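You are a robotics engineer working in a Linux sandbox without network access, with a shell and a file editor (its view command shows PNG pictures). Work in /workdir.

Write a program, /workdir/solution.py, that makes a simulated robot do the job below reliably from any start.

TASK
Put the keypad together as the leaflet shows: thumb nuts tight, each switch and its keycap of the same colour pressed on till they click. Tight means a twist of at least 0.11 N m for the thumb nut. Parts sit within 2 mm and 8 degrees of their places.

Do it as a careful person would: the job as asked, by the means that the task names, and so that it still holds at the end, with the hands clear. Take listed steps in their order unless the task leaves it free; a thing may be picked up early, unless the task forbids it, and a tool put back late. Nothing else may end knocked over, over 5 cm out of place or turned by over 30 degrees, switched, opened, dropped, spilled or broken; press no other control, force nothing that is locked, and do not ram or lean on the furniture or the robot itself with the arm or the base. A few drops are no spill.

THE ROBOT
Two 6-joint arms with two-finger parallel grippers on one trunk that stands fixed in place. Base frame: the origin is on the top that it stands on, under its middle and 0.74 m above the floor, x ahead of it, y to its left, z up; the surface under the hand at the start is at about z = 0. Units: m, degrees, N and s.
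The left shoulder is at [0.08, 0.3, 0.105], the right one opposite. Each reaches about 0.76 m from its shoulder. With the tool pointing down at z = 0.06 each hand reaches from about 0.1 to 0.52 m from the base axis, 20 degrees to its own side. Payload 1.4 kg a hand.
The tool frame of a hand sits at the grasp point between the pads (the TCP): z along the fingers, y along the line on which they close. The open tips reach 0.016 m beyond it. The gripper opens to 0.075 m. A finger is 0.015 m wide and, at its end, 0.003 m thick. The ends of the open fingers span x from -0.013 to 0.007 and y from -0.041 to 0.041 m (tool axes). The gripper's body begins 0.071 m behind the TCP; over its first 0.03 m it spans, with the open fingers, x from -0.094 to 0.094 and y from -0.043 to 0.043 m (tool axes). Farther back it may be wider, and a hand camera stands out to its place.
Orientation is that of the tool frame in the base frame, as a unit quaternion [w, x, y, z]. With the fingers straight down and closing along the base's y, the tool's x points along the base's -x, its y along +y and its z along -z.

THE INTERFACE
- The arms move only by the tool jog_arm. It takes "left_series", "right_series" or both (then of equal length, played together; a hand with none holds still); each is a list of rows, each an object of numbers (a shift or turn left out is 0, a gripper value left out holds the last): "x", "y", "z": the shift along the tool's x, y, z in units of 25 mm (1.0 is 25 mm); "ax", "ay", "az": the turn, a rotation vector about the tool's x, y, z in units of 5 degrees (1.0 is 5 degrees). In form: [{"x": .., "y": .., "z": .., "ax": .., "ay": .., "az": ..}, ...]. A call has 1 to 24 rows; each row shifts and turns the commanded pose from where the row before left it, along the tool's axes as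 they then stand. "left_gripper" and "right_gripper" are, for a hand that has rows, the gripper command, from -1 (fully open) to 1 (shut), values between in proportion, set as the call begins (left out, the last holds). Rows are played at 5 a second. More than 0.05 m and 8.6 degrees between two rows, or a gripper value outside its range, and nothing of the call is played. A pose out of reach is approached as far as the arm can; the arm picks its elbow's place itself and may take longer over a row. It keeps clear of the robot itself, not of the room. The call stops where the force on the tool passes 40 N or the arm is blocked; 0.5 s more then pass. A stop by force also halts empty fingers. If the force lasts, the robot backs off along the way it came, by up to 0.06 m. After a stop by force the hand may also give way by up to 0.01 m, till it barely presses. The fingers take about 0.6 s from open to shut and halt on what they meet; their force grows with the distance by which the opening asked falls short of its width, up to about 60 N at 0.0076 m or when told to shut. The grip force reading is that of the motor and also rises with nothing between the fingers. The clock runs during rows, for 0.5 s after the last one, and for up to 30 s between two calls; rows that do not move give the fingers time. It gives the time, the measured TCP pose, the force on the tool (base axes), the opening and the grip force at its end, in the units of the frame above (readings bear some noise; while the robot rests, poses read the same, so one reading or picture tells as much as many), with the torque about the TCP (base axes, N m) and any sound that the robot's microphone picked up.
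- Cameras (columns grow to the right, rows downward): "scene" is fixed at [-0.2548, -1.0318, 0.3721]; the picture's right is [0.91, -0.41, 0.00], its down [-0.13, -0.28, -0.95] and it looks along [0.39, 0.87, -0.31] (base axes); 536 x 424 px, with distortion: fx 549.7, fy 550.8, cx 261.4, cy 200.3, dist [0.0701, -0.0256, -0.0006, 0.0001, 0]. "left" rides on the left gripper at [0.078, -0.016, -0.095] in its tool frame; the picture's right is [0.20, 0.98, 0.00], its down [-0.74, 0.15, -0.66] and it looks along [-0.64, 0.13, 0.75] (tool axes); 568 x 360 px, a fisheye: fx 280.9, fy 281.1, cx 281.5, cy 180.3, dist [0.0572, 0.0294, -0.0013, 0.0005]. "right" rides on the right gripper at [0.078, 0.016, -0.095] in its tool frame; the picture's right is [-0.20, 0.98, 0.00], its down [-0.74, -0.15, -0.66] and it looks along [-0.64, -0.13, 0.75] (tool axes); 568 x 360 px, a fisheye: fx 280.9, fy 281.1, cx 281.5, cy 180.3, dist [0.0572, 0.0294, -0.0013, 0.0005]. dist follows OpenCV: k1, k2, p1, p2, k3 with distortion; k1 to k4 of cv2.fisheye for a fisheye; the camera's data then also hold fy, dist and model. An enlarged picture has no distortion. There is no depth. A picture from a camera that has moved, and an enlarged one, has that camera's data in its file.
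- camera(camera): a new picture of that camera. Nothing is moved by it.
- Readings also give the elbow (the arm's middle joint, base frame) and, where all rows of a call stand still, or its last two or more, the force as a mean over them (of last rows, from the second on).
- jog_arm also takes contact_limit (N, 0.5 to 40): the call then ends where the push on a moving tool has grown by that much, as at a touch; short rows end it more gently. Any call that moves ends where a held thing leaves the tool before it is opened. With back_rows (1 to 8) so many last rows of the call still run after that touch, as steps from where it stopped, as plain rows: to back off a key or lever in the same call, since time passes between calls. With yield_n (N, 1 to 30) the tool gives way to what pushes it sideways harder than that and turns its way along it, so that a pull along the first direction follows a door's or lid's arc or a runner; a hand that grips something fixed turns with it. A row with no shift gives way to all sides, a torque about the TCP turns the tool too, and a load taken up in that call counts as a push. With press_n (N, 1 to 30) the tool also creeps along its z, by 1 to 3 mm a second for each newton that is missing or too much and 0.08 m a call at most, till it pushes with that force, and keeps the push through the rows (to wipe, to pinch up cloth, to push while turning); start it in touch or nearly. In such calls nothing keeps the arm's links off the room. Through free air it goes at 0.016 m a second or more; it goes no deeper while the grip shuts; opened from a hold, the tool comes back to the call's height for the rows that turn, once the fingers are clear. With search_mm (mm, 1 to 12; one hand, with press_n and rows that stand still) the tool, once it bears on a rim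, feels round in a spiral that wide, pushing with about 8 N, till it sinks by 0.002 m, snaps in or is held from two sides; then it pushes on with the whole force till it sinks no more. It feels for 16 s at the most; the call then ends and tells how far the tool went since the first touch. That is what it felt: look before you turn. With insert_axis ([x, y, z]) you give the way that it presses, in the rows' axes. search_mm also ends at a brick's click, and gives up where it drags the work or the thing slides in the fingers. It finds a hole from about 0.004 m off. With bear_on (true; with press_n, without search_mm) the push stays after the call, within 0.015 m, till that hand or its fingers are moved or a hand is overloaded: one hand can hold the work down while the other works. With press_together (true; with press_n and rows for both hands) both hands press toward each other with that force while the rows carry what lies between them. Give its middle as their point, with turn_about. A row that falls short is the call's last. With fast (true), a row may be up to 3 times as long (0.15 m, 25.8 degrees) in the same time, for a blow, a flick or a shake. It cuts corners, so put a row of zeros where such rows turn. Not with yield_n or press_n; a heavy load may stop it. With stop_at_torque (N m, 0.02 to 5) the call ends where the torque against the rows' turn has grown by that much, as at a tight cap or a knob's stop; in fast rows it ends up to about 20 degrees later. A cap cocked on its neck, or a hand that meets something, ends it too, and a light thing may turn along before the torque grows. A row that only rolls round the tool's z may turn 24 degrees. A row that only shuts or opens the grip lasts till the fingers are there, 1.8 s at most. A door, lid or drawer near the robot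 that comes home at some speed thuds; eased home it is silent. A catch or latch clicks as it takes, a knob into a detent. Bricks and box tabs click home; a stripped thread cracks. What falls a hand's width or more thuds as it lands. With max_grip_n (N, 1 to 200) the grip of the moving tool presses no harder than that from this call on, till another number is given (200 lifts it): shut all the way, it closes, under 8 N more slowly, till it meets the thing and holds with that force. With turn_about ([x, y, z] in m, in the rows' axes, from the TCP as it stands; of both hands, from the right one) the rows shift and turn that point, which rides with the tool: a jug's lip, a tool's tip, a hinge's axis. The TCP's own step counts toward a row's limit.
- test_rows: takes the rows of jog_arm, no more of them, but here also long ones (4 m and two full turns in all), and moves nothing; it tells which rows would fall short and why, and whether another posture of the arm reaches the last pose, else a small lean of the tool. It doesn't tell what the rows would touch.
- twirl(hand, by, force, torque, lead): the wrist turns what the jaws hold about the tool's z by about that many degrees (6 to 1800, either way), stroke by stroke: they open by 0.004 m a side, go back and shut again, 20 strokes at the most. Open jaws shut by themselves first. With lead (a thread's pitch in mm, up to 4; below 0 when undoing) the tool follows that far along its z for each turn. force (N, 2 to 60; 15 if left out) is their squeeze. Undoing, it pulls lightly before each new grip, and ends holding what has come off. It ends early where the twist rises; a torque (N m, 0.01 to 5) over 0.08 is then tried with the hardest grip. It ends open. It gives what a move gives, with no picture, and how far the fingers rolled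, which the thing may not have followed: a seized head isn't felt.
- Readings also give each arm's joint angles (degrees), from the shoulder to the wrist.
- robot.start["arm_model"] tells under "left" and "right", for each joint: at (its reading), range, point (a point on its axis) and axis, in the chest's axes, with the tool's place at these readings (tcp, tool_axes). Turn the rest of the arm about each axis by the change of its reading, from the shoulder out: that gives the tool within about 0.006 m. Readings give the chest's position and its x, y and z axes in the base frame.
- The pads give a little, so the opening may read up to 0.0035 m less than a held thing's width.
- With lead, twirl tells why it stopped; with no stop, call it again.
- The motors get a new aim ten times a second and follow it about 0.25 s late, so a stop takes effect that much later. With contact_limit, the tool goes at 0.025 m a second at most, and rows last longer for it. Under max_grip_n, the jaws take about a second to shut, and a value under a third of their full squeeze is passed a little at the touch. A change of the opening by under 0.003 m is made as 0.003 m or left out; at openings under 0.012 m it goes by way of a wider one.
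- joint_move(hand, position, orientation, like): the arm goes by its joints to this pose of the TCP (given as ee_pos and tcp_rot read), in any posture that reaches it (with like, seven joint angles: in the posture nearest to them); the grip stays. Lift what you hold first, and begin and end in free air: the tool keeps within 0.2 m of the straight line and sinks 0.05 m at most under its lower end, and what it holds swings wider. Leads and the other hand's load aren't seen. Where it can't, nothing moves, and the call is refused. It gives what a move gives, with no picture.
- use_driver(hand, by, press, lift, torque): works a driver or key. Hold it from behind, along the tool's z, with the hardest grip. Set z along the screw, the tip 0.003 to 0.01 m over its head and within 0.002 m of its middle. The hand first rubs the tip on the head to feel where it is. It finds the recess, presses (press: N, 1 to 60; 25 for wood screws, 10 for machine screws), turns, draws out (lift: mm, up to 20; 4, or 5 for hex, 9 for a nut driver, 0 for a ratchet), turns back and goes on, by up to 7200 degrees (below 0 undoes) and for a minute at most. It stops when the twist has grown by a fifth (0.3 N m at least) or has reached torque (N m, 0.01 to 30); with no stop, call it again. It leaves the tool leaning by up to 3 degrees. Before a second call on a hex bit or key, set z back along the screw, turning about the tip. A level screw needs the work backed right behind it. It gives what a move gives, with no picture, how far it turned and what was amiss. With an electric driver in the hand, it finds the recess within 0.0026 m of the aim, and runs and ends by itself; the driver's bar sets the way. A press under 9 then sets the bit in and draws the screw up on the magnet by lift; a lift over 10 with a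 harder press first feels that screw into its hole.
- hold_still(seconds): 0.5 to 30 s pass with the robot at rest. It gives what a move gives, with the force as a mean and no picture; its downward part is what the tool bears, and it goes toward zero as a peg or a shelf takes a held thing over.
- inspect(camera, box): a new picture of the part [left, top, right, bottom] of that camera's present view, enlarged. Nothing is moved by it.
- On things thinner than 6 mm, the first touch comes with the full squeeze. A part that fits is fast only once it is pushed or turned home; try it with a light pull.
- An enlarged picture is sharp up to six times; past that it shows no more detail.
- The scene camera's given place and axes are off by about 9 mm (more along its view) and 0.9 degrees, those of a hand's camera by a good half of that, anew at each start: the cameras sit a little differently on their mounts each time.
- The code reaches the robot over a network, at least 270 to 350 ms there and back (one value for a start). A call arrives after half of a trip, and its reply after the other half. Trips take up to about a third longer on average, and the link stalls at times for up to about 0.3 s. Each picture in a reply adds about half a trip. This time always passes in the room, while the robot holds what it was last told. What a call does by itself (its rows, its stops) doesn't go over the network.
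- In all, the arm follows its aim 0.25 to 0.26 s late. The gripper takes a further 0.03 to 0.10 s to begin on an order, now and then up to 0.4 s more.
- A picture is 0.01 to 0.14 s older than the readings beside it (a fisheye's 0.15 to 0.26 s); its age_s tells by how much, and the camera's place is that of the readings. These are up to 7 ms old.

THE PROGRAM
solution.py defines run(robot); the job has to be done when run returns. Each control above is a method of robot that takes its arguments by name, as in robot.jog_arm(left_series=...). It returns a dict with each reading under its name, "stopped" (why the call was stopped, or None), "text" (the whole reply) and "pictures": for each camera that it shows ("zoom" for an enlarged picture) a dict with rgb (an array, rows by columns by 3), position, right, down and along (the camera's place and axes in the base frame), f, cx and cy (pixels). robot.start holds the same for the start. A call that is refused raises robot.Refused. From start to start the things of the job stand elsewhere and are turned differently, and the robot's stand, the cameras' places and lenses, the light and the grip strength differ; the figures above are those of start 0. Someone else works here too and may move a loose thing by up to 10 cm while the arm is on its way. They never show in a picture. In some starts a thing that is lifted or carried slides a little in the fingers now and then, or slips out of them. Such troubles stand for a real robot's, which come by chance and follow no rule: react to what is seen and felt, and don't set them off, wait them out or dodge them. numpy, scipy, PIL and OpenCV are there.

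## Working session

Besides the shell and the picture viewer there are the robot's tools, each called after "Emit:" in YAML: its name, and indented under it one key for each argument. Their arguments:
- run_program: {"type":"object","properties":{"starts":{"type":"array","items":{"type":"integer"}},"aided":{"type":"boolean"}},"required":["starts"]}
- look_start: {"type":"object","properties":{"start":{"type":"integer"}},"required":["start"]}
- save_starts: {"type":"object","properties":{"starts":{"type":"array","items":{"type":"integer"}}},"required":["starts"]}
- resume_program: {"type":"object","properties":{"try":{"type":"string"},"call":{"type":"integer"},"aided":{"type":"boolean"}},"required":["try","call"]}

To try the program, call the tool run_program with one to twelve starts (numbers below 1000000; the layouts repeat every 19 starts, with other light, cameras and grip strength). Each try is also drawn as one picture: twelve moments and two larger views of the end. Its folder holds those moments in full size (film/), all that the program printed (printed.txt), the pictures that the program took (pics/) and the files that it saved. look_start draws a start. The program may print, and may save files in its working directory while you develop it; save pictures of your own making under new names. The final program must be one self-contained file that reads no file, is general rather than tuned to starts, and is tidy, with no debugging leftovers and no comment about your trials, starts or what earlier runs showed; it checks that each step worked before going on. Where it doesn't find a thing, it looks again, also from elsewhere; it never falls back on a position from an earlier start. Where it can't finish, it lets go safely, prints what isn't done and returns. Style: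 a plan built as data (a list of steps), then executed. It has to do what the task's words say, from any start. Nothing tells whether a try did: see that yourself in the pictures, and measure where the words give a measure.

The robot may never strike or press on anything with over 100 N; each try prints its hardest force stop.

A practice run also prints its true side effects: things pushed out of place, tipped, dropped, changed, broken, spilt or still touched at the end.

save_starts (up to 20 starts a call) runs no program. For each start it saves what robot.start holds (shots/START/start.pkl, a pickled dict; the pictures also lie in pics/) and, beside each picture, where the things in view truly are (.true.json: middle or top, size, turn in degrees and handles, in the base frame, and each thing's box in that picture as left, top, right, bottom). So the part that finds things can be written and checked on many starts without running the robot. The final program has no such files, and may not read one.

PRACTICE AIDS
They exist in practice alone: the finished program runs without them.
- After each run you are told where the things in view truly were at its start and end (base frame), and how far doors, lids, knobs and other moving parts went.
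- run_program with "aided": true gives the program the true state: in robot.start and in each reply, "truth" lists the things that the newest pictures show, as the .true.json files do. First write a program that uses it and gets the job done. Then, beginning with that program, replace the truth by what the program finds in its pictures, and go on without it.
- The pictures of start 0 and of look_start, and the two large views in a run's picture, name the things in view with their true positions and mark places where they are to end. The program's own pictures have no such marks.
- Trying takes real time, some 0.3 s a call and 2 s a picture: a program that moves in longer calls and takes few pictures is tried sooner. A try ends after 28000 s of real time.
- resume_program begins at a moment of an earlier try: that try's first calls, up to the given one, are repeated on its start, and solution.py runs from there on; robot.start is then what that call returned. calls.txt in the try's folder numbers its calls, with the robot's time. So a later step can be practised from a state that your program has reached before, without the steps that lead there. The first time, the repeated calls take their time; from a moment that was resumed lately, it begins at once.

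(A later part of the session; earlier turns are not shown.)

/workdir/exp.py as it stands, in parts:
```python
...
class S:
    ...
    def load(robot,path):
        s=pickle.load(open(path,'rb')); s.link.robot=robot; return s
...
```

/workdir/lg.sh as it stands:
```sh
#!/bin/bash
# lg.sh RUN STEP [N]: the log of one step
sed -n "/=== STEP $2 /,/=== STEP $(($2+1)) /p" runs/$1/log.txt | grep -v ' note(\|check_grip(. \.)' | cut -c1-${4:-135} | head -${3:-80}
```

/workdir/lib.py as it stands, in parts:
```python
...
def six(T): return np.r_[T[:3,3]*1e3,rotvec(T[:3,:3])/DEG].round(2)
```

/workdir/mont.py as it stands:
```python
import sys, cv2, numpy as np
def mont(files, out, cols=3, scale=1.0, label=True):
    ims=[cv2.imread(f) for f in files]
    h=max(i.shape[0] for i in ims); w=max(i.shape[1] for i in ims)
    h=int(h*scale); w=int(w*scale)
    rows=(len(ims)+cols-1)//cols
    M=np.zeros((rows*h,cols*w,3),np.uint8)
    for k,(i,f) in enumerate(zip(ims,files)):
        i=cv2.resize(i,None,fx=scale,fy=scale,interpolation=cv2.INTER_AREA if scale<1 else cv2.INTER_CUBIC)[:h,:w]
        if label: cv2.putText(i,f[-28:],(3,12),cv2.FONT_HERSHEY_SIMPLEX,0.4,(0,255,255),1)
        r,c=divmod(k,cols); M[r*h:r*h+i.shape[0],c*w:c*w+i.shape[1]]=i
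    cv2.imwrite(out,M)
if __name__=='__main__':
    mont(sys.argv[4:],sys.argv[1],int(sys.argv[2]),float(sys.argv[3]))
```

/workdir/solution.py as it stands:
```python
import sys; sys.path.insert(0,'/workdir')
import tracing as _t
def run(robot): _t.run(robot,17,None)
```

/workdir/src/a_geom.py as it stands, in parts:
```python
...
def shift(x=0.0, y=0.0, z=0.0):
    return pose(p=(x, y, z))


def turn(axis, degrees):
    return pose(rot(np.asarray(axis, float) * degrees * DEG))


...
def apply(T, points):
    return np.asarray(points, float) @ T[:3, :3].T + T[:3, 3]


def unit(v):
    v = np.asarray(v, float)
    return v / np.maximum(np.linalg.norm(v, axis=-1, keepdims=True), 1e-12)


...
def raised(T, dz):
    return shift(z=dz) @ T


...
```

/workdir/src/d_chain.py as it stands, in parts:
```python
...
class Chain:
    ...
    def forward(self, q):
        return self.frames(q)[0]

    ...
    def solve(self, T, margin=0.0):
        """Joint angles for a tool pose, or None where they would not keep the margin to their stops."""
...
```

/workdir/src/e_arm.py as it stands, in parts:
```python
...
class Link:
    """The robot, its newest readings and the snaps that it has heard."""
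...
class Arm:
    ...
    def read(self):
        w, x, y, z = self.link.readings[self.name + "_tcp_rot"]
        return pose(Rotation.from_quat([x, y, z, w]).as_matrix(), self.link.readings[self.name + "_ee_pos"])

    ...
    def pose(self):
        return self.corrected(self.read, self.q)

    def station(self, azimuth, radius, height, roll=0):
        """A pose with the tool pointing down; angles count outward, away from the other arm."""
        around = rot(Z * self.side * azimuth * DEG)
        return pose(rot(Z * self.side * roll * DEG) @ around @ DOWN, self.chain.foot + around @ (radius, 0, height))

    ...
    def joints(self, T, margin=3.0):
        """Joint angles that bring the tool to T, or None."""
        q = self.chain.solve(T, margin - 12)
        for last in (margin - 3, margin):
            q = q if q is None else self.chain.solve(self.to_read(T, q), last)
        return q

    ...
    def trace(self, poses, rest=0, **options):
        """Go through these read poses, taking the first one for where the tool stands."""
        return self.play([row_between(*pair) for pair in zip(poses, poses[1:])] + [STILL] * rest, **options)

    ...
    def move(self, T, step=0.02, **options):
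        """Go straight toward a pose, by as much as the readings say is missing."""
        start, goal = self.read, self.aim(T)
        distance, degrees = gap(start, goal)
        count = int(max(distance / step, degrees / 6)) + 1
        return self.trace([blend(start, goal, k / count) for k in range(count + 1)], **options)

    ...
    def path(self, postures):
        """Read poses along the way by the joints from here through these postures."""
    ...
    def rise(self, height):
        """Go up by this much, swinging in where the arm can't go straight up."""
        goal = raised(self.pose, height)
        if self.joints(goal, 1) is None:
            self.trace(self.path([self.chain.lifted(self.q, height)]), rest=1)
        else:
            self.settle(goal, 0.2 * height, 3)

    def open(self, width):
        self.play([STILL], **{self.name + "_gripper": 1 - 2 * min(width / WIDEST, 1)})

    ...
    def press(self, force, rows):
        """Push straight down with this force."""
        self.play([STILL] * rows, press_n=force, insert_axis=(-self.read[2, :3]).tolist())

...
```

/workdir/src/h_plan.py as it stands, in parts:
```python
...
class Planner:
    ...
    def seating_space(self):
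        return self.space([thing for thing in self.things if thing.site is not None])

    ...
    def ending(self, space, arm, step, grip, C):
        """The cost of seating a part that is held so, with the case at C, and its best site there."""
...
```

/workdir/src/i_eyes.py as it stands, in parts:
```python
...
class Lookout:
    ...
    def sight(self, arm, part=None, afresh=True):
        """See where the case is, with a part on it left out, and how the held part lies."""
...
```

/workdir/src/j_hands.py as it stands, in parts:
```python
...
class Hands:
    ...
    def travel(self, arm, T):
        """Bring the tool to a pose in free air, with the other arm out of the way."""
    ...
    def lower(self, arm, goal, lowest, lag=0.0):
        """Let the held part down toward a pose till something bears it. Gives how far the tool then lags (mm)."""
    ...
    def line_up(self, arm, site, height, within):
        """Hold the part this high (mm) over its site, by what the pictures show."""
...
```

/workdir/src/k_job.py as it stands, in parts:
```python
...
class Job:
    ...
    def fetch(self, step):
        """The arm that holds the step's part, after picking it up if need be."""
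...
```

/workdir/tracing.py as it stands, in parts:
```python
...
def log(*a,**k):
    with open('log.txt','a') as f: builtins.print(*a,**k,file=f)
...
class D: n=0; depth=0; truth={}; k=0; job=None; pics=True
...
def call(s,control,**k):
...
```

```bash
cd /workdir && ./lg.sh 031_start2 4 48; echo ......; ./lg.sh 031_start3 3 400 | grep -v "twist\|open(\|shut(" | sed -n '12,60p'
```

```text
=== STEP 4 tighten the brass nut call 339 t 545 real 532
339 choose(tighten the brass nut [brass nut]) -> [brass nut R g(0,0,0)]  
339 approach(R brass nut g(0,0,0))
  344 travel(R <365 -15 68 h160 t0>) -> None  
  345 open(R 0.03) -> None F[-0.9, 0.5, -0.6] w31.5 tw -0.03 
  346 refit brass nut 0.85 n246 d [-3.   4.7 -3.5  1.2  0.1  0. ]
346 pick(R brass nut g(0,0,0))
  348 settle(R <365 -9 40 h160 t0> 0.0015 2) -> None [ 0.6 -0.2  0.3  0.1  0.1 -0. ] 
  349 refit brass nut 0.78 n246 d [-1.  -0.2  0.1 -0.2  0.2  0. ]
  350 settle(R <364 -9 27 h160 t0> 0.0015 2) -> None [-0.9  0.6 -0.5 -0.  -0.  -0. ] 
  351 refit brass nut 0.81 n248 d [ 0.   0.2  0.4  0.2  0.2 -0. ]
  353 settle(R <364 -9 20 h160 t0>) -> None [ 0.4 -0.4 -0.   0.1  0.1 -0. ] 
  354 shut(R 30) -> None F[0.8, 0.3, -1.2] w17.0 
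  355 settle(R <363 -10 47 h160 t0> 0.0056 3) -> None [-0.4  0.   5.1  0.4  0.2  0. ] 
    356 refit brass nut 0.91 n174 d [ 0.8 -0.3  0.6 -1.2  0.1 -0. ]
  356 check_grip(R) -> None (array([   0.1,    0.3,   19.4,    0. , -179.7,    0.8]), np.float64(0.71)) 
356 seat(R <86 0 22 h-130 t0>)
  359 travel(R <299 -17 63 h-40 t2>) -> None  
    360 refit case 0.88 n900 d [-4.2  0.2  2.6  0.2  0.9  0.4]
  360 sight(R) -> . 0.88 cpu 2.0
  361 line_up(R <86 0 22 h-130 t0> 10 0.45)
    365 sight(R) -> . 0.88 
    369 sight(R) -> . 0.88 
    = [ 0.11 10.71]
  375 lower(R <300 -14 23 h140 t2> 1.9) -> 4.09 (array([0.94, 5.79]), 'F[-0.1, -0.3, 2.1] w17.0') 
  376 lower(R <300 -14 23 h140 t2> 1.9 4.17) -> 4.17 (array([0.95, 5.88]), 'F[1.1, 0.8, 0.6] w17.0') 
376 screw_down(R brass nut)
  377 shut(R 200) -> None F[1.3, 0.7, 2.1] w16.8 
  twist 0.03 F[-0.7, 0.2, 1.2] w16.8
  379 open(R 0.03) -> None F[2.5, 2.3, 1.1] w29.7 tw 0.01 
  382 sight(R brass nut) -> . 0.83 
  385 settle(R <298 -13 47 h-40 t2>) -> None [-0.6  0.7 -1.7  0.   0.2  0.1] 
  386 shut(R 200) -> None F[-0.3, 0.6, 0.9] w0.0 
  !! screw_down the fingers didn't close on the nut
PRINT tighten the brass nut: the fingers didn't close on the nut
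389 open(R 0.012) -> None F[0.9, 0.2, 0.5] w12.0 tw 0.03 
390 settle(R <298 -12 79 h-40 t2> 0.006 3) -> None [ 0.4  0.3  2.  -0.2  0.1  0. ] 
390 screw_down(R brass nut)
  391 shut(R 200) -> None F[0.4, -0.6, -1.2] w0.0 
  !! screw_down the fingers didn't close on the nut
PRINT tighten the brass nut: the fingers didn't close on the nut
393 screw_down(R brass nut)
  394 shut(R 200) -> None F[-0.5, 0.8, 0.0] w0.0 
  !! screw_down the fingers didn't close on the nut
PRINT tighten the brass nut: the fingers didn't close on the nut
396 screw_down(R brass nut)
  397 shut(R 200) -> None F[0.5, 0.0, -1.4] w0.0 
  !! screw_down the fingers didn't close on the nut
......
  195 settle(L <164 231 47 h-172 t0> 0.0056 3) -> None [ 0.7  0.8  0.5  0.   0.1 -0. ] 
    196 refit brass nut 0.98 n166 d [ 0.7  0.8 -0.3 -0.9  0.7  0. ]
  196 check_grip(L) -> None (array([  -1.5,   -1.9,   20. , -155.3,  -89.8,   -2.1]), np.float64(0.77)) 
196 seat(L <-86 0 22 h165 t0>)
    [198 jog_arm] stopped in row 5 (left hand): the held thing left the tool; the commanded pose is now the measured one ['stopped in r
    !! travel the left arm was stopped in row 5 (left hand): the held thing left the tool; the commanded pose is now the measured one
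  !! seat the left arm was stopped in row 5 (left hand): the held thing left the tool; the commanded pose is now the measured one
PRINT tighten the brass nut: the left arm was stopped in row 5 (left hand): the held thing left the tool; the commanded pose is now the
200 choose(tighten the brass nut [brass nut]) -> [brass nut R g(90,-12,0)]  
200 approach(R brass nut g(90,-12,0))
  205 travel(R <434 -79 68 h-131 t12>) -> None  
  207 refit brass nut 0.85 n248 d [ 3.5  4.2 -2.4 -0.5 -1.1 -0. ]
207 pick(R brass nut g(90,-12,0))
  209 settle(R <440 -73 41 h-132 t12> 0.0015 2) -> None [-1.8 -0.2 -0.5  0.1 -0.3 -0. ] 
  210 refit brass nut 0.85 n238 d [-1.2  0.9  0.   0.1  0.2 -0. ]
  211 settle(R <442 -70 28 h-132 t12> 0.0015 2) -> None [ 0.5 -1.4  0.2  0.1 -0.  -0. ] 
  212 refit brass nut 0.85 n233 d [-0.5 -0.3  0.8  0.2  0.1 -0. ]
  215 settle(R <442 -68 22 h-132 t12>) -> None [ 1.2  0.3  1.8 -0.1  0.   0. ] 
  217 settle(R <442 -69 50 h-132 t12> 0.0056 3) -> None [ 1.7  0.5  4.4 -0.2  0.6  0. ] 
    218 refit brass nut 0.95 n147 d [ 0.  -0.  -1.7  0.1  0.3  0. ]
  218 check_grip(R) -> None (array([   0. ,   -2.6,   20.8, -121.2,  121.3,   13.3]), np.float64(0.74)) 
218 put_down_pose(R tighten the brass nut) -> <206 32 0 h-30 t0>  
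218 put_down(R <206 32 0 h-30 t0>)
  221 travel(R <204 29 41 h-120 t12>) -> None  
  223 settle(R <204 29 27 h-120 t12> 0.002 2) -> None [0.4 0.6 0.5 0.2 0.2 0.1] 
  231 lower(R <206 32 0 h-30 t0> -8) -> 3.89 (array([ 1.28, -2.71]), 'F[1.9, 2.9, 4.5] w16.5') 
  234 settle(R <203 28 47 h-120 t12> 0.006 3) -> None [ 1.6 -1.4  4.3 -0.   0.2  0.2] 
234 choose(tighten the brass nut [brass nut]) -> [brass nut L g(330,0,0)]  
234 approach(L brass nut g(330,0,0))
  239 travel(L <206 30 62 h120 t0>) -> None  
  241 refit brass nut 0.76 n246 d [-1.7  0.6  1.5 -0.9 -0.2 -0. ]
241 pick(L brass nut g(330,0,0))
  243 settle(L <205 32 39 h120 t0> 0.0015 2) -> None [-0.6 -1.1  1.  -0.2  0.4 -0.1] 
  244 refit brass nut 0.85 n246 d [-0.3 -0.2 -0.6  0.3 -0.1 -0. ]
  245 settle(L <204 32 25 h120 t0> 0.0015 2) -> None [-0.1  0.4 -0.5 -0.1 -0.1  0.1] 
  246 refit brass nut 0.82 n248 d [ 0.8  0.6  0.1  0.1 -0.   0. ]
  248 settle(L <205 32 18 h120 t0>) -> None [-0.1  0.1  0.3  0.3  0.1 -0.1] 
  250 settle(L <205 33 45 h120 t0> 0.0056 3) -> None [ 0.9  0.2  2.   0.   0.2 -0. ] 
    251 refit brass nut 0.97 n182 d [ 0.7 -0.1  1.4  0.3  0.   0. ]
  251 check_grip(L) -> None (array([   0.5,   -0.5,   18.2,  -46.4, -173.7,    0.6]), np.float64(0.74)) 
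251 seat(L <-86 0 22 h75 t0>)
  254 travel(L <139 149 62 h-133 t1>) -> None  
    255 refit case 1.01 n1204 d [ 1.  -0.7 -1.1  0.5 -0.3 -0.4]
  255 sight(L) -> . 1.01 
  256 line_up(L <-86 0 22 h75 t0> 10 0.45)
    258 sight(L) -> . 1.00 
    = [ 0.49 10.  ]
  264 lower(L <140 149 20 h77 t1> 1.9) -> 3.92 (array([0.34, 4.93]), 'F[0.0, -0.1, 4.1] w16.9') 
  265 lower(L <140 149 20 h77 t1> 1.9 3.79) -> 3.79 (array([0.41, 4.79]), 'F[-0.4, 0.3, 4.5] w16.9') 
```

```bash
cd /workdir/runs/031_start2/dbg && python /workdir/mont.py /workdir/v/a.png 3 0.9 0351_brass_nut.jpg 0356_brass_nut.jpg 0369_sight.jpg 0382_sight.jpg ../../031_start3/dbg/1134_sight.jpg ../../031_start3/dbg/1134_green_keycap.jpg; grep "^ *1134" ../../031_start3/log.txt
```

```text
    1134 refit case 1.06 n763 d [-0.2 -0.4  0.1  0.  -0.1  0. ]
    1134 note(case . 1.06) -> None <226 153 -1 h2 t1> 
  1134 sight(L green keycap) -> . 1.06 cpu 3.6
  1134 refit green keycap 0.00 n244 d [ 2.   0.3 -3.1  0.7 -1.6 -0. ]
1134 locate_on_case(L green keycap) -> [None .] None cpu 4.3
```

View /workdir/v/a.png

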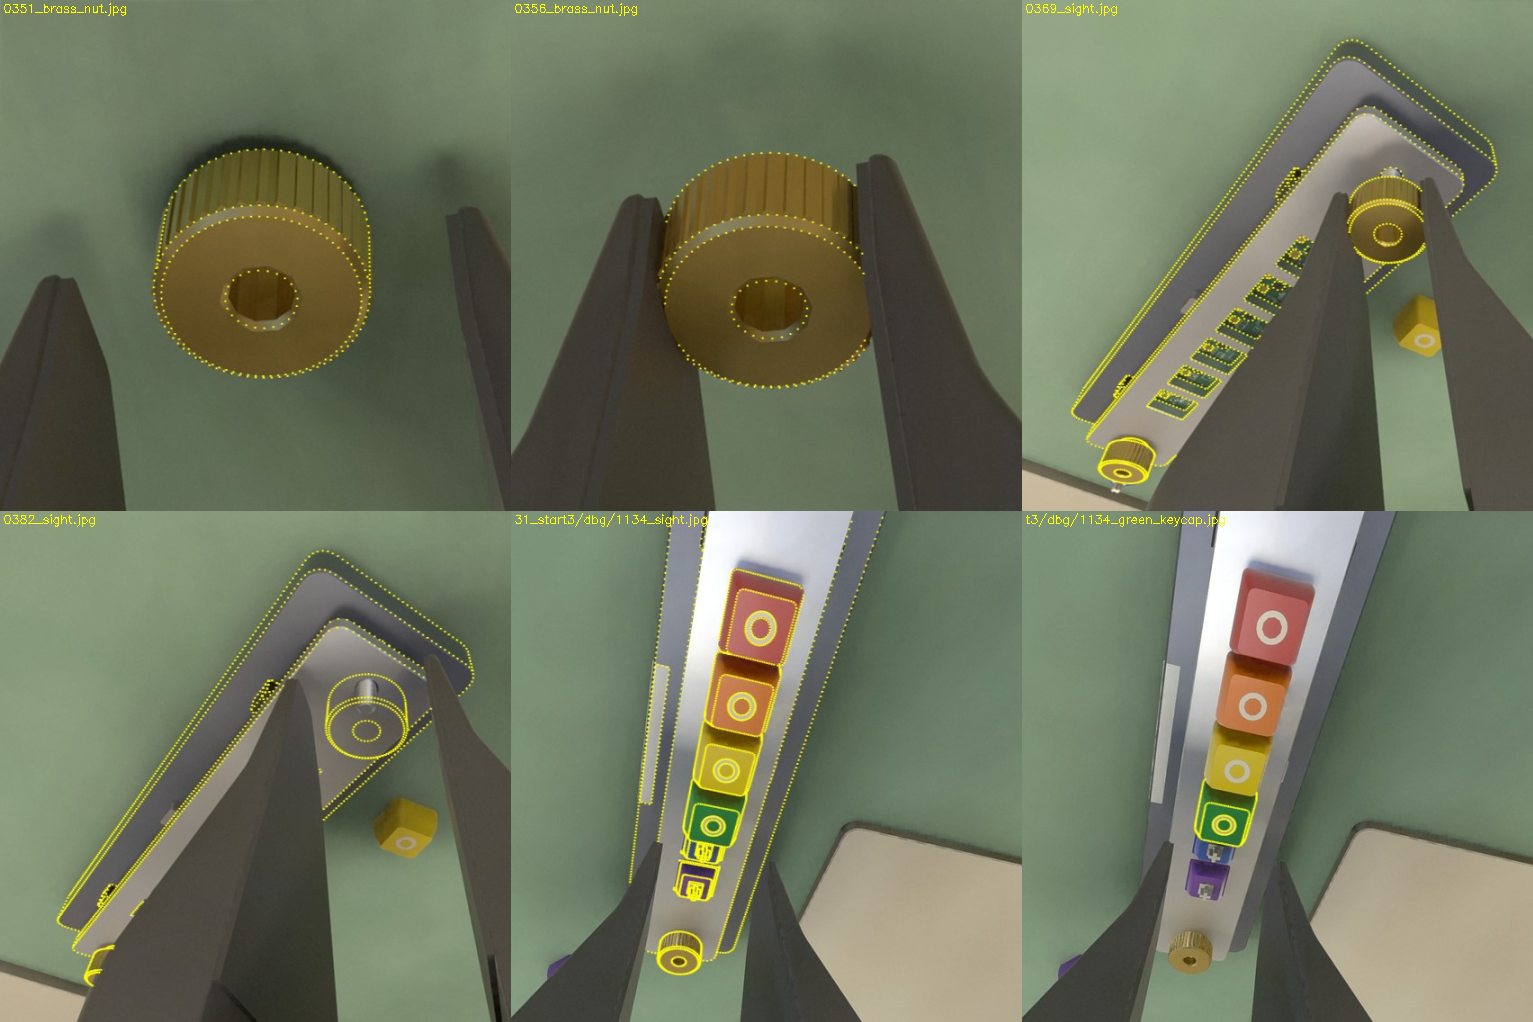

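```bash
cd /workdir && grep -l search_mm *.py runs/*/solution.py 2>/dev/null | head -20; grep -h -i "first touch\|spiral\|sank\|held from" runs/0[012]*/printed.txt runs/0[012]*/calls.txt 2>/dev/null | cut -c1-300 | head; grep -h "lower(\|  = \[" runs/031_start[03]/log.txt | cut -c1-125 | awk '{$1="";print}' | head -90
```

```text
x_switch.py
runs/022_start2/solution.py
 lower(R <260 -616 6 h120 t0> -8) -> 3.5 (array([ 0.7, -1.5]), 'F[2.4, -1.7, 3.3] w29.1')
 [0.24 3.91]
 lower(R <334 -190 16 h-73 t1> -2.5) -> 3.76 (array([0.59, 0.17]), 'F[-0.1, 0.9, 2.5] w28.9')
 lower(R <334 -190 16 h-73 t1> -2.5 3.85) -> 3.85 (array([0.74, 0.27]), 'F[1.8, 1.1, 2.6] w28.9')
 lower(R <62 -616 4 h90 t0> -8) -> 4.95 (array([ 0.75, -2.62]), 'F[0.9, -3.1, 2.6] w33.5')
 [ 0.49 15.48]
 lower(R <334 -190 18 h-72 t1> -2.5) -> 3.54 (array([ 0.14, -0.48]), 'F[-1.1, 0.5, 2.4] w33.3')
 lower(R <334 -190 18 h-72 t1> -2.5 3.54) -> 3.54 (array([ 0.05, -0.48]), 'F[0.0, 0.3, 2.5] w33.2')
 [ 0.42 10.55]
 lower(R <307 -108 21 h128 t1> 1.9) -> 3.82 (array([0.66, 6.87]), 'F[0.4, -0.2, 1.8] w16.8')
 lower(R <307 -108 21 h128 t1> 1.9 1.2) -> 4.2 (array([0.52, 4.24]), 'F[2.1, 1.3, 2.5] w16.8')
 [ 0.37 10.4 ]
 lower(R <361 -273 23 h-175 t1> 1.9) -> 4.71 (array([0.58, 6.11]), 'F[-1.3, -0.5, 2.9] w16.8')
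 lower(R <361 -273 23 h-175 t1> 1.9 4.8) -> 4.8 (array([0.32, 6.2 ]), 'F[1.0, 0.4, 3.1] w16.8')
 lower(R <361 -273 23 h-175 t1> 1.9 4.81) -> 4.81 (array([0.32, 6.21]), 'F[0.5, 1.2, 3.9] w16.8')
 lower(R <361 -273 23 h-175 t1> 1.9 4.79) -> 4.79 (array([0.29, 6.2 ]), 'F[-1.2, 0.6, 2.4] w16.8')
 [ 0.34 10.71]
 lower(R <361 -271 23 h-174 t1> 1.9) -> 4.23 (array([0.66, 5.94]), 'F[1.1, 0.4, 2.5] w16.8')
 lower(R <361 -271 23 h-174 t1> 1.9 4.02) -> 4.02 (array([1.01, 5.73]), 'F[-0.4, 0.0, 1.5] w16.8')
 [0.37 6.96]
 lower(R <318 -144 17 h-73 t1> -1.7) -> 3.72 (array([0.45, 3.18]), 'F[0.9, 0.2, 1.8] w14.6')
 lower(R <318 -144 17 h-73 t1> -1.7 1.72) -> 4.52 (array([0.17, 0.98]), 'F[0.4, 0.1, 4.0] w14.6')
 [0.4 7.31]
 lower(R <324 -163 17 h-73 t1> -1.7) -> 3.61 (array([0.89, 4.92]), 'F[0.6, 0.3, 1.5] w14.5')
 lower(R <324 -163 17 h-73 t1> -1.7 2.81) -> 4.01 (array([0.51, 3.82]), 'F[-0.7, -0.4, 1.1] w14.5')
 lower(R <324 -163 17 h-73 t1> -1.7 2.21) -> 3.61 (array([0.19, 1.92]), 'F[0.4, 0.5, 2.1] w14.5')
 [0.4 4.26]
 lower(L <333 -179 16 h-163 t1> -1.7) -> 4.1 (array([1.34, 0.86]), 'F[5.2, -7.9, 2.3] w14.6')
 lower(L <333 -179 16 h-163 t1> -1.7 3.74) -> 3.74 (array([0.59, 0.5 ]), 'F[-1.6, 2.4, 0.5] w14.6')
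 [0.44 3.94]
 lower(L <226 151 15 h2 t1> -2.5) -> 3.54 (array([0.86, 1.48]), 'F[-0.9, 0.1, 3.4] w29.0')
 lower(L <226 151 15 h2 t1> -2.5 3.58) -> 3.58 (array([1.02, 1.52]), 'F[-0.3, -0.2, 1.5] w29.0')
 [ 0.66 14.73]
 lower(L <223 151 18 h2 t1> -2.5) -> 4.4 (array([ 0.27, -0.37]), 'F[0.3, -2.4, 4.0] w33.4')
 lower(L <223 151 18 h2 t1> -2.5 4.3) -> 4.3 (array([ 0.17, -0.46]), 'F[-0.5, 0.4, 3.6] w33.4')
 lower(R <206 32 0 h-30 t0> -8) -> 3.89 (array([ 1.28, -2.71]), 'F[1.9, 2.9, 4.5] w16.5')
 [ 0.49 10. ]
 lower(L <140 149 20 h77 t1> 1.9) -> 3.92 (array([0.34, 4.93]), 'F[0.0, -0.1, 4.1] w16.9')
 lower(L <140 149 20 h77 t1> 1.9 3.79) -> 3.79 (array([0.41, 4.79]), 'F[-0.4, 0.3, 4.5] w16.9')
 [0.22 9.37]
 lower(L <312 154 21 h-10 t0> 1.9) -> 3.86 (array([0.25, 4.23]), 'F[0.0, -0.2, 1.9] w15.8')
 lower(L <312 154 21 h-10 t0> 1.9 3.74) -> 3.74 (array([1.06, 4.11]), 'F[-1.1, 0.9, 1.4] w15.8')
 [0.26 7.54]
 lower(L <178 151 16 h3 t1> -1.7) -> 4.12 (array([0.49, 1.16]), 'F[-0.1, 0.2, 3.3] w14.5')
 lower(L <178 151 16 h3 t1> -1.7 3.98) -> 3.98 (array([0.49, 1.02]), 'F[-0.5, -0.2, 6.4] w14.5')
 lower(L <188 50 0 h-150 t0> -8) -> 4.02 (array([ 1.21, -0.2 ]), 'F[1.7, -1.3, 1.8] w14.5')
 [0.36 7.2 ]
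 lower(L <196 151 16 h-88 t1> -1.7) -> 4.56 (array([0.46, 1.26]), 'F[-0.5, 0.5, 4.5] w14.5')
 lower(L <196 151 16 h-88 t1> -1.7 4.49) -> 4.49 (array([0.53, 1.19]), 'F[0.8, 0.6, 5.2] w14.5')
 [0.5 7.26]
 lower(L <216 153 16 h2 t1> -1.7) -> 3.86 (array([1.47, 5.13]), 'F[1.6, -1.3, 3.5] w14.5')
 lower(L <216 153 16 h2 t1> -1.7 4.05) -> 4.05 (array([1.32, 5.31]), 'F[1.4, 0.0, 2.3] w14.5')
 lower(L <216 153 16 h2 t1> -1.7 3.98) -> 3.98 (array([1.18, 5.24]), 'F[0.7, -1.3, 4.1] w14.5')
 lower(L <216 153 16 h2 t1> -1.7 4.02) -> 4.02 (array([1.09, 5.29]), 'F[1.2, -0.3, 4.1] w14.5')
 [0.37 6.84]
 lower(L <216 152 16 h2 t1> -1.7) -> 3.99 (array([0.44, 1.82]), 'F[0.8, 0.1, 2.7] w14.5')
 lower(L <216 152 16 h2 t1> -1.7 4.06) -> 4.06 (array([0.84, 1.9 ]), 'F[-0.7, 0.4, 2.6] w14.5')
 [0.57 7.12]
 lower(L <235 153 17 h92 t1> -1.7) -> 4.53 (array([0.32, 1.16]), 'F[0.9, -0.3, 4.8] w13.6')
 lower(L <235 153 17 h92 t1> -1.7 4.59) -> 4.59 (array([0.41, 1.21]), 'F[0.4, 0.0, 4.0] w13.6')
 [0.49 7.42]
 lower(L <254 153 17 h-88 t1> -1.7) -> 4.49 (array([0.58, 1.41]), 'F[-1.3, 0.6, 2.5] w13.0')
 lower(L <254 153 17 h-88 t1> -1.7 4.55) -> 4.55 (array([0.52, 1.48]), 'F[0.1, 0.0, 1.7] w13.0')
 [0.44 6.24]
 lower(L <273 154 17 h-88 t1> -1.7) -> 4.4 (array([0.91, 0.14]), 'F[1.3, 0.2, 3.8] w14.5')
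 lower(L <273 154 17 h-88 t1> -1.7 4.48) -> 4.48 (array([0.58, 0.22]), 'F[0.3, 0.2, 3.6] w14.5')
 lower(R <133 31 2 h90 t10> -8) -> 3.89 (array([ 2.46, -6.74]), 'F[-1.5, -3.8, 2.7] w16.9')
 [0.44 6.51]
 lower(L <179 150 29 h2 t0> -1.5) -> 3.61 (array([0.58, 1.12]), 'F[-1.0, 0.5, 2.3] w16.9')
 lower(L <179 150 29 h2 t0> -1.5 3.57) -> 3.57 (array([0.32, 1.08]), 'F[-1.3, -0.7, 3.1] w16.9')
 [0.58 6.86]
 lower(L <198 151 28 h2 t1> -1.5) -> 4.23 (array([0.72, 2.1 ]), 'F[-0.8, 0.4, 4.1] w16.9')
 lower(L <198 151 28 h2 t1> -1.5 4.26) -> 4.26 (array([0.39, 2.12]), 'F[1.3, -0.6, 4.4] w16.9')
 [0.18 6.67]
 lower(L <217 153 28 h-178 t1> -1.5) -> 4.22 (array([0.44, 1.89]), 'F[0.6, -0.6, 6.4] w16.9')
 lower(L <217 153 28 h-178 t1> -1.5 4.17) -> 4.17 (array([0.78, 1.84]), 'F[-0.9, 0.5, 5.1] w16.9')
 [0.35 7.04]
 lower(L <236 154 28 h2 t1> -1.5) -> 3.86 (array([0.16, 1.9 ]), 'F[0.9, -0.5, 4.9] w16.9')
 lower(L <236 154 28 h2 t1> -1.5 3.82) -> 3.82 (array([0.31, 1.86]), 'F[0.2, 0.4, 2.8] w16.9')
```

```bash
cd /workdir && grep -n -B3 -A6 search_mm x_switch.py | cut -c1-200; cut -c1-330 runs/022_start2/printed.txt | tail -14; ./lg.sh 031_start0 4 200 | grep -v "open(" | sed -n '/ seat(/,$p' | head -40
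```

```text
16-        a.shut(200)
17-        C=sight(s,a,ref,C,colour='purple').T; C=align(s,a,ref,C,site,lift,colour='purple',tries=3); s.C=C; s.save('c_'+kind)
18-        axis=(a.read[:3,:3].T@-Z).tolist()
19:        a.play([{'z':0}]*4,press_n=25,search_mm=3,insert_axis=axis); print('  searched',rel(a,C@site),s.link.readings['left_ft_force'],s.link.readings['t'])
20-        v=a.look(apply(C@site,(0,0,0.008)),0.025); s.dbg(v,[],'in'); s.truth('purple '+kind)
21-        a.play([{'z':0}]*2); print('  after',rel(a,C@site),s.link.readings['left_ft_force'])
22-        a.open(w+0.008); a.part=None; a.move(raised(C@site,0.045)@g); a.move(raised(C@site,0.03)@g); a.open(0.05)
23-        v=a.look(apply(C@site,(0,0,0.008)),0.025); s.dbg(v,[],'out'); s.truth('purple '+kind)
24-        a.shut(30); top=16.2 if kind=='switch' else 11.7; G=C@site@grasp(0,top,0); a.settle(raised(G,0.005))
25-        r=a.play([{'z':0}]*15,press_n=28,insert_axis=axis); print('  pressed',six(inv(G)@a.pose),s.link.readings['left_ft_force'])
395 seat(R <86 0 22 h-102 t0>)
  398 travel(R <359 -271 66 h-84 t1>) -> None  
    399 refit case 0.94 n513 d [ 1.6  1.4 -0.1  0.2  0.  -0. ]
  399 sight(R) -> . 0.94 
  400 line_up(R <86 0 22 h-102 t0> 10 0.45)
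    404 sight(R) -> . 0.97 
    408 sight(R) -> . 0.98 
    411 sight(R) -> . 0.97 
    413 sight(R) -> . 0.97 
    = [ 0.37 10.4 ]
  419 lower(R <361 -273 23 h-175 t1> 1.9) -> 4.71 (array([0.58, 6.11]), 'F[-1.3, -0.5, 2.9] w16.8') 
  420 lower(R <361 -273 23 h-175 t1> 1.9 4.8) -> 4.8 (array([0.32, 6.2 ]), 'F[1.0, 0.4, 3.1] w16.8') 
  421 lower(R <361 -273 23 h-175 t1> 1.9 4.81) -> 4.81 (array([0.32, 6.21]), 'F[0.5, 1.2, 3.9] w16.8') 
  422 lower(R <361 -273 23 h-175 t1> 1.9 4.79) -> 4.79 (array([0.29, 6.2 ]), 'F[-1.2, 0.6, 2.4] w16.8') 
  423 line_up(R <86 0 22 h-102 t0> 10 0.45)
    427 sight(R) -> . 0.98 
    431 sight(R) -> . 0.97 
    = [ 0.34 10.71]
  437 lower(R <361 -271 23 h-174 t1> 1.9) -> 4.23 (array([0.66, 5.94]), 'F[1.1, 0.4, 2.5] w16.8') 
  438 lower(R <361 -271 23 h-174 t1> 1.9 4.02) -> 4.02 (array([1.01, 5.73]), 'F[-0.4, 0.0, 1.5] w16.8') 
438 screw_down(R brass nut)
  439 shut(R 200) -> None F[-1.4, 0.5, 0.4] w16.7 
  twist 0.09 F[2.9, -0.1, 1.2] w16.7
  444 sight(R brass nut) -> . 0.94 
  445 settle(R <360 -271 47 h-84 t1>) -> None [ 0.4 -0.3  0.1 -0.1  0.2 -0.4] 
  446 shut(R 200) -> None F[1.9, 0.9, -0.9] w16.7 
  twist 0.01 F[3.7, 1.2, 0.9] w16.7
  450 settle(R <360 -271 46 h-84 t1>) -> None [-0.2 -0.3 -0.4  0.2  0.1 -0.1] 
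  451 shut(R 200) -> None F[-0.1, -0.1, -0.1] w16.2 
  twist 0.10 F[-1.9, 0.3, 0.4] w15.6
  456 settle(R <360 -271 46 h-84 t1>) -> None [-0.2  0.4 -0.2  0.1  0.  -0.1] 
  457 shut(R 200) -> None F[0.6, 0.0, 0.2] w16.0 
  twist 0.04 F[-0.9, -0.8, -0.3] w15.8
  461 settle(R <360 -271 46 h-84 t1>) -> None [-0.2  0.1 -0.2 -0.1  0.2  0.3] 
  462 shut(R 200) -> None F[0.5, -0.7, -1.3] w16.5 
  twist 0.04 F[1.6, 0.1, 2.9] w16.5
  467 sight(R brass nut) -> . 0.94 
  470 settle(R <360 -271 45 h-84 t1>) -> None [-0.   0.9 -0.3 -0.   0.1 -0.1] 
  471 shut(R 200) -> None F[-0.3, 0.1, -0.5] w16.7 
  twist 0.05 F[3.8, 0.7, 1.1] w16.7
```

```bash
cd /workdir && grep "STEP" runs/031_start2/log.txt; tail -3 runs/031_start2/calls.txt | cut -c1-100; cat > x1.py <<'E'
import sys; sys.path.insert(0,'/workdir')
from tracing import *
import tracing
def run(robot):
    job,D.n=pickle.load(open('/workdir/runs/031_start2/step3.pkl','rb')); job.link.robot=robot
    step=job.plan[4]; h=job.hands
    try:
        arm=job.fetch(step)
        cost,site=job.planner.ending(job.planner.seating_space(),arm,step,arm.grip,job.case.T)
        log('cost',cost,arm.name)
        h.travel(arm,raised(job.case.T@site,0.022)@inv(arm.grip)); job.lookout.sight(arm)
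        for off in ((0,0),(1.5,0),(0,-1.5),(-2.5,1),(0,3)):
            s2=shift(off[0]*MM,off[1]*MM)@site
            h.line_up(arm,s2,10,0.45)
            goal=job.case.T@site
            lag=h.lower(arm,job.case.T@s2,1.9)
            log('OFF',off,'touch',six(inv(goal)@arm.pose@arm.grip))
            r=job.link.call('jog_arm',**{arm.name+'_series':[STILL]*2},press_n=8,search_mm=4,insert_axis=(-arm.read[2,:3]).tolist())
            log('OFF searched',six(inv(goal)@arm.pose@arm.grip),arm.force,r['t'],r['text'][:400].replace('\n','|') if off==(0,0) else '')
            job.lookout.sight(arm,afresh=False); goal=job.case.T@site
            log('OFF seen',six(inv(goal)@arm.pose@arm.grip))
            arm.press(2,8); log('OFF eased',six(inv(goal)@arm.pose@arm.grip),arm.force)
            arm.rise(0.008)
    except Exception: log(traceback.format_exc())
E
cp x1.py solution.py; grep -n "jog_arm\|camera\|inspect" runs/031_start2/calls.txt | sed -n '1,3p' | cut -c1-100; sed -n '200,206p' runs/031_start2/calls.txt | cut -c1-100
```

```text
=== STEP 0 stand the case call 0 t 0 real 0
=== STEP 1 lay the board call 115 t 144 real 135
=== STEP 2 lay the plate call 155 t 198 real 180
=== STEP 3 tighten the brass nut call 208 t 269 real 265
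=== STEP 4 tighten the brass nut call 339 t 545 real 532
411 655.1 s jog_arm
412 655.6 s test_rows
413 660.5 s jog_arm
2:2 2.0 s jog_arm
3:3 3.3 s jog_arm
4:4 4.6 s jog_arm
200 256.6 s jog_arm
201 257.7 s jog_arm
202 258.8 s jog_arm
203 260.1 s jog_arm
204 265.5 s jog_arm
205 266.7 s jog_arm
206 267.9 s jog_arm
```

Emit:
resume_program:
  try: "031_start2"
  call: 208

```text
start 2: the program ran to its end; ended at 495 s after 116 calls; force stops 0; side effects: keys nut0 is still touched; picture: runs/032_start2/film.png
truly, at the start (base frame, m): keypad case middle [0.3, 0.07, 0.015], turned -90.0 degrees; circuit board middle [0.397, 0.344, 0.013], turned -95.0 degrees; switch plate middle [0.347, -0.177, 0.016], turned -92.0 degrees; thumb nut middle [0.249, 0.201, 0.006], turned -30.0 degrees; thumb nut middle [0.364, -0.013, 0.006], turned -152.0 degrees; orange switch middle [0.449, 0.172, 0.008], turned -173.0 degrees; yellow switch middle [0.159, 0.279, 0.006], turned -13.0 degrees; green switch middle [0.39, 0.436, 0.014], turned -4.0 degrees; blue switch middle [0.29, 0.214, 0.008], turned -134.0 degrees; purple switch middle [0.107, 0.112, 0.008], turned -5.0 degrees; red keycap middle [0.432, -0.024, 0.006], turned 157.0 degrees; orange keycap middle [0.338, -0.312, 0.006], turned 57.0 degrees; yellow keycap middle [0.244, 0.037, 0.006], turned -173.0 degrees; green keycap middle [0.202, -0.254, 0.012], turned -58.0 degrees; blue keycap middle [0.132, -0.122, 0.01], turned 120.0 degrees; purple keycap middle [0.166, -0.017, 0.006], turned 84.0 degrees
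truly, at the end (base frame, m): keypad case middle [0.3, 0.07, 0.015], turned -90.0 degrees; circuit board middle [0.302, 0.07, 0.014], turned -90.0 degrees; switch plate middle [0.3, 0.07, 0.02], turned -90.0 degrees; thumb nut middle [0.301, -0.012, 0.036], turned 14.0 degrees; thumb nut middle [0.364, -0.013, 0.006], turned -152.0 degrees; red switch middle [0.119, 0.365, 0.008], turned -171.0 degrees; orange switch middle [0.449, 0.172, 0.008], turned -173.0 degrees; green switch middle [0.39, 0.436, 0.014], turned -4.0 degrees; blue switch middle [0.29, 0.214, 0.008], turned -134.0 degrees; purple switch middle [0.107, 0.112, 0.008], turned -5.0 degrees; red keycap middle [0.432, -0.024, 0.006], turned 157.0 degrees; orange keycap middle [0.338, -0.312, 0.006], turned 57.0 degrees; yellow keycap middle [0.244, 0.037, 0.006], turned -173.0 degrees; green keycap middle [0.202, -0.254, 0.012], turned -58.0 degrees; blue keycap middle [0.132, -0.122, 0.01], turned 120.0 degrees; purple keycap middle [0.166, -0.017, 0.006], turned 84.0 degrees
```

```bash
cd /workdir && grep -v ' note(\|check_grip(. \.)' runs/032_start2/log.txt | grep "OFF\|jog_arm\|cost\|check_grip\|refit brass\|  = \|Trace\|Error" | cut -c1-520
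```

```text
  215 refit brass nut 0.84 n246 d [-0.7  1.6 -4.  -0.6 -0.4 -0. ]
  218 refit brass nut 0.83 n248 d [ 0.1  0.7  0.1  0.1  0.4 -0. ]
  220 refit brass nut 0.82 n248 d [-0.2 -0.1  0.1 -0.1 -0.3 -0. ]
    225 refit brass nut 0.96 n180 d [ 0.8 -0.1  0.2  1.  -0.3 -0. ]
  225 check_grip(L) -> None (array([ -2.2,   0.2,  19.4, 179.9,   0.2,  -0.7]), np.float64(0.72)) 
cost 2.478073259884232 left
  = [0.48 9.37]
OFF (0, 0) touch [0.24 0.86 8.67 0.45 0.17 0.03]
[243 jog_arm] None ['the left tool went since the first touch: [-0.0002, -0.0008, -0.0001]']
OFF searched [ 0.16  2.54  5.88  3.17 -1.63 -0.57] [ 0.8 -0.1  8.6] 330.6 t: 330.6|left_ee_pos: [0.3019, -0.0176, 0.0489]|left_tcp_rot: [-0.009, -0.313, 0.949, -0.032]|left_ft_force: [0.8, -0.1, 8.6]|left_mean force: [-0.08, 1.47, 9.12]|left_torque: [0.11, -0.01, -0.03]|left_grip_width: 0.0165|left_gripper_force: 30.0|left_joint angles: [45.4, 27.8, 0.0, 87.8, 61.6, 87.5, 82.0]|left_elbow: [0.16, 0.1979, 0.3389]|right_ee_pos: [0.2718, -0.3978, 0.1404]|right_tcp_rot: [0.
OFF seen [ 1.04  2.76  7.34  3.3  -1.62 -0.56]
OFF eased [ 1.32  2.71  7.52  2.94 -1.61 -0.09] [-3.5  3.1  5.5]
  = [0.41 8.86]
OFF (1.5, 0) touch [ 0.29  2.1   6.85  0.22 -0.21 -0.03]
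[264 jog_arm] None ['the left tool went since the first touch: [-0.0003, -0.0005, -0.0005]']
OFF searched [ 0.8   3.26  5.12  4.05 -2.63 -0.49] [-2.2  1.4  8.5] 372.1 
OFF seen [ 1.72  3.69  6.96  4.28 -2.73 -0.52]
OFF eased [ 1.53  3.52  7.24  4.02 -2.76 -0.41] [-2.9  1.3  6. ]
  = [0.38 8.95]
OFF (0, -1.5) touch [1.21 1.32 8.91 0.48 0.02 0.1 ]
[280 jog_arm] None ['the left tool went since the first touch: [-0.0002, -0.0008, 0.0002]']
OFF searched [ 2.51  1.68  5.65  3.82 -1.74 -0.81] [-1.3  1.8  8.8] 408.6 
OFF seen [ 3.43  2.21  7.11  4.03 -1.67 -0.83]
OFF eased [ 3.85  2.1   7.52  3.92 -1.64 -0.22] [-1.3  0.2  6.3]
  = [ 0.51 10.71]
OFF (-2.5, 1) touch [-0.96 -0.61  3.79  0.44  0.01  0.  ]
[303 jog_arm] None ['the left tool went since the first touch: [-0.0002, 0.0, -0.0024]']
OFF searched [ 0.59 -0.04  0.35  1.76 -0.33 -0.1 ] [0.1 1.6 9.8] 452.1 
    305 refit brass nut 0.96 n162 d [ 0.4 -0.2  3.1 -1.9 -0.6 -0. ]
OFF seen [-0.    0.07  4.93 -0.05 -1.06  0.02]
OFF eased [-0.15  0.06  5.13 -0.05 -1.06  0.02] [-0.5  4.   6.1]
  = [0.48 9.82]
OFF (0, 3) touch [-2.12  1.78  7.81 -0.12 -0.16 -0.06]
[320 jog_arm] None ['the left tool went since the first touch: [-0.0003, -0.0002, 0.0002]']
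OFF searched [-1.76  2.3   6.53  4.66 -1.96  0.6 ] [0.4 0.6 7.8] 488.6 
OFF seen [-1.37  2.84  7.7   4.98 -2.28  0.57]
OFF eased [-1.36  2.44  7.86  4.19 -2.47 -0.06] [-0.2  0.6  5.9]
```

```bash
cd /workdir && cat > x1.py <<'E'
import sys; sys.path.insert(0,'/workdir')
from tracing import *
import tracing
def circ(arm,R,drop,n,per=6):
    t=np.arange(n+1); r=R*np.minimum(1,np.minimum(t/2,(n-t)/2))
    pts=np.c_[r*np.cos(2*np.pi*t/per),r*np.sin(2*np.pi*t/per),-drop*t/n]*MM
    arm.trace([pose(p=p)@arm.read for p in pts])
def run(robot):
    job,D.n=pickle.load(open('/workdir/runs/031_start2/step3.pkl','rb')); job.link.robot=robot
    step=job.plan[4]; h=job.hands
    try:
        arm=job.fetch(step)
        cost,site=job.planner.ending(job.planner.seating_space(),arm,step,arm.grip,job.case.T)
        h.travel(arm,raised(job.case.T@site,0.022)@inv(arm.grip)); job.lookout.sight(arm)
        rad=unit((arm.pose[:3,3]-arm.chain.foot)*(1,1,0)); B=np.array([rad,np.cross(Z,rad),Z])
        for d in B:
            p0=arm.read[:3,3]; out=[]
            for s in (2,2,-1,-1,-1,-1,-1,-1,-1,-1,2,2):
                arm.trace([arm.read,pose(p=d*s*MM)@arm.read]); out.append(B@(arm.read[:3,3]-p0)/MM)
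            log('OFF dead\n',np.array(out).T.round(1))
        for R,off in ((2,(0,0)),(2,(1,0)),(2,(0,-1)),(2,(-1,0)),(2,(0,1)),(3,(0,0)),(3,(1,0)),(3,(0,-1)),(3,(-1,0)),(3,(0,1))):
            s2=shift(off[0]*MM,off[1]*MM)@site
            h.line_up(arm,s2,10,0.45)
            C=job.case.T; rel=lambda: (apply(inv(job.case.T),(arm.pose@arm.grip)[:3,3])-site[:3,3])/MM
            a=rel(); circ(arm,R,4,24); b=rel(); circ(arm,R,4,24); c=rel()
            job.lookout.sight(arm,afresh=False)
            log('OFF',R,off,a,b,c,'seen',rel(),arm.force)
            arm.move(raised(arm.pose,0.008))
    except Exception: log(traceback.format_exc())
E
cp x1.py solution.py
```

```text
(no output)
```

Emit:
resume_program:
  try: "031_start2"
  call: 208

```text
start 2: the program ran to its end; ended at 520 s after 169 calls; force stops 0; side effects: keys nut0 is still touched; picture: runs/033_start2/film.png
truly, at the start (base frame, m): keypad case middle [0.3, 0.07, 0.015], turned -90.0 degrees; circuit board middle [0.397, 0.344, 0.013], turned -95.0 degrees; switch plate middle [0.347, -0.177, 0.016], turned -92.0 degrees; thumb nut middle [0.249, 0.201, 0.006], turned -30.0 degrees; thumb nut middle [0.364, -0.013, 0.006], turned -152.0 degrees; orange switch middle [0.449, 0.172, 0.008], turned -173.0 degrees; yellow switch middle [0.159, 0.279, 0.006], turned -13.0 degrees; green switch middle [0.39, 0.436, 0.014], turned -4.0 degrees; blue switch middle [0.29, 0.214, 0.008], turned -134.0 degrees; purple switch middle [0.107, 0.112, 0.008], turned -5.0 degrees; red keycap middle [0.432, -0.024, 0.006], turned 157.0 degrees; orange keycap middle [0.338, -0.312, 0.006], turned 57.0 degrees; yellow keycap middle [0.244, 0.037, 0.006], turned -173.0 degrees; green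 keycap middle [0.202, -0.254, 0.012], turned -58.0 degrees; blue keycap middle [0.132, -0.122, 0.01], turned 120.0 degrees; purple keycap middle [0.166, -0.017, 0.006], turned 84.0 degrees
truly, at the end (base frame, m): keypad case middle [0.291, 0.014, 0.073], turned -93.0 degrees; circuit board middle [0.292, 0.013, 0.073], turned -93.0 degrees; switch plate middle [0.291, 0.017, 0.077], turned -93.0 degrees; thumb nut middle [0.289, -0.045, 0.139], turned 8.0 degrees; thumb nut middle [0.364, -0.013, 0.006], turned -152.0 degrees; red switch middle [0.119, 0.365, 0.008], turned -171.0 degrees; orange switch middle [0.449, 0.172, 0.008], turned -173.0 degrees; yellow switch middle [0.159, 0.279, 0.006], turned -13.0 degrees; green switch middle [0.39, 0.436, 0.014], turned -4.0 degrees; blue switch middle [0.29, 0.214, 0.008], turned -134.0 degrees; purple switch middle [0.107, 0.112, 0.008], turned -5.0 degrees; red keycap middle [0.432, -0.024, 0.006], turned 157.0 degrees; orange keycap middle [0.338, -0.312, 0.006], turned 57.0 degrees; yellow keycap middle [0.244, 0.037, 0.006], turned -173.0 degrees; green keycap middle [0.202, -0.254, 0.012], turned -58.0 degrees; blue keycap middle [0.132, -0.122, 0.01], turned 120.0 degrees
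```

```bash
cd /workdir && r=$(ls -d runs/* | tail -1); grep -A3 "OFF dead" $r/log.txt; grep "OFF [0-9]\|Trace\|Error\|!!" $r/log.txt | cut -c1-220
```

```text
OFF dead
 [[ 2.1  4.1  3.9  3.1  1.3  0.1 -1.  -2.3 -2.3 -3.5 -3.4 -0.3]
 [ 0.1 -0.1 -0.   0.4  0.4 -0.4 -0.5 -0.6 -0.6 -0.3 -0.5 -0.8]
 [-0.9 -0.5 -0.8 -1.1 -2.4 -2.9 -3.1 -3.3 -3.3 -3.  -3.4 -0.6]]
OFF dead
 [[-0.1 -0.   0.3  0.3  0.4  0.5  0.5  0.2  0.   0.2  0.3  0.4]
 [ 0.7  2.1  1.8  1.8  0.4 -0.  -0.  -1.6 -2.3 -4.  -3.2 -1.7]
 [-0.1 -0.1  0.1  0.1  0.2  0.3  0.2 -0.2 -0.2 -0.4 -0.5 -0.2]]
OFF dead
 [[-0.3 -0.2 -0.1 -0.3  0.2 -0.8 -0.3 -0.7 -0.4 -0.2 -0.5  0.5]
 [ 0.2  0.2  0.2  0.1  0.3  0.7  0.3  0.6  0.7  0.4  0.1  1.3]
 [ 0.7  2.5  2.5  2.1  1.9 -0.1 -0.4 -1.8 -2.4 -3.  -2.8 -0.7]]
OFF 2 (0, 0) [ 0.16 -0.02 10.49] [1.95 0.49 7.35] [2.25 0.39 7.18] seen [ 2.66 -0.5   7.36] [-0.3 -0.1  2.8]
OFF 2 (1, 0) [0.75 0.33 9.61] [-0.04 -0.96  4.3 ] [-0.27 -0.53  3.81] seen [-0.41  0.42  4.33] [0.4 1.2 0.3]
OFF 2 (0, -1) [-0.77  0.63  4.35] [1.97 1.79 2.71] [2.52 2.46 0.71] seen [-1.05  1.09  3.25] [ 0.1  1.4 -2.7]
OFF 2 (-1, 0) [-0.86  0.72  3.99] [1.13 1.24 3.77] [1.44 1.25 0.62] seen [-1.06  1.1   3.13] [-1.   1.1 -4.3]
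OFF 2 (0, 1) [-0.55  0.68  4.59] [-0.08  0.32  5.  ] [0.55 1.69 2.04] seen [-1.16  1.13  3.2 ] [ 0.   0.8 -3.3]
    !! sight the case isn't where it was
  !! line_up the case isn't where it was
Traceback (most recent call last):
```

```bash
cd /workdir && cat > x2.py <<'E'
import sys; sys.path.insert(0,'/workdir')
from tracing import *
def run(robot):
    link=Link(robot); arm=Arm(link,'left'); ch=arm.chain
    try:
        for k,(rad,lean) in enumerate(((0.22,0),(0.32,0),(0.42,-12))):
            T=arm.station(-40,rad,0.08,40*k)@turn(Y,lean); q=arm.joints(T); arm.trace(arm.path([q])); arm.move(T,rest=1)
            q=ch.solve(arm.read)
            P=lambda dq: ch.forward(q+np.array(dq,float))
            if k==1:
                for j in range(6):
                    e=np.eye(6)[j]*(1.5 if j<3 else 4); arm.trace([P(0*e),P(e),P(e),P(0*e)],rest=1); a=ch.solve(arm.read); arm.trace([P(0*e),P(-e),P(-e),P(0*e)],rest=1); b=ch.solve(arm.read)
                    log('OFF band',j,(a-b).round(2))
            rate=(ch.solve(raised(arm.read,-0.005))-ch.solve(arm.read))/5; log('OFF rate',rad,rate.round(3))
            goal=arm.read; radial=unit((goal[:3,3]-ch.foot)*(1,1,0)); B=np.array([radial,np.cross(Z,radial),Z])
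            for margins in ((0.6,0,0,0,0,0),(0.6,0.6,0.8,2,2,2)):
                sign=np.where(np.abs(rate)>0.01,np.sign(rate),1); out=[]
                for it in range(4):
                    g=pose(p=B.T@(1.3*(-1)**k,0.8,1)*MM)@goal
                    up=raised(g,0.006); pre=ch.forward(ch.solve(raised(g,0.012))-sign*margins)
                    arm.trace([arm.read,pre,pre,up,raised(g,0.003),g],rest=1); out.append(B@(arm.read-g)[:3,3]/MM)
                log('OFF stroke',margins,np.array(out).round(1).tolist(),six(inv(g)@arm.read)[3:])
                p0=arm.read; out=[]
                for it in range(4):
                    arm.trace([arm.read,raised(arm.read,-1.5*MM)]); out.append(B@(arm.read-p0)[:3,3]/MM)
                log('OFF   down',np.array(out).round(1).tolist())
    except Exception: log(traceback.format_exc())
E
cp x2.py solution.py
```

```text
(no output)
```

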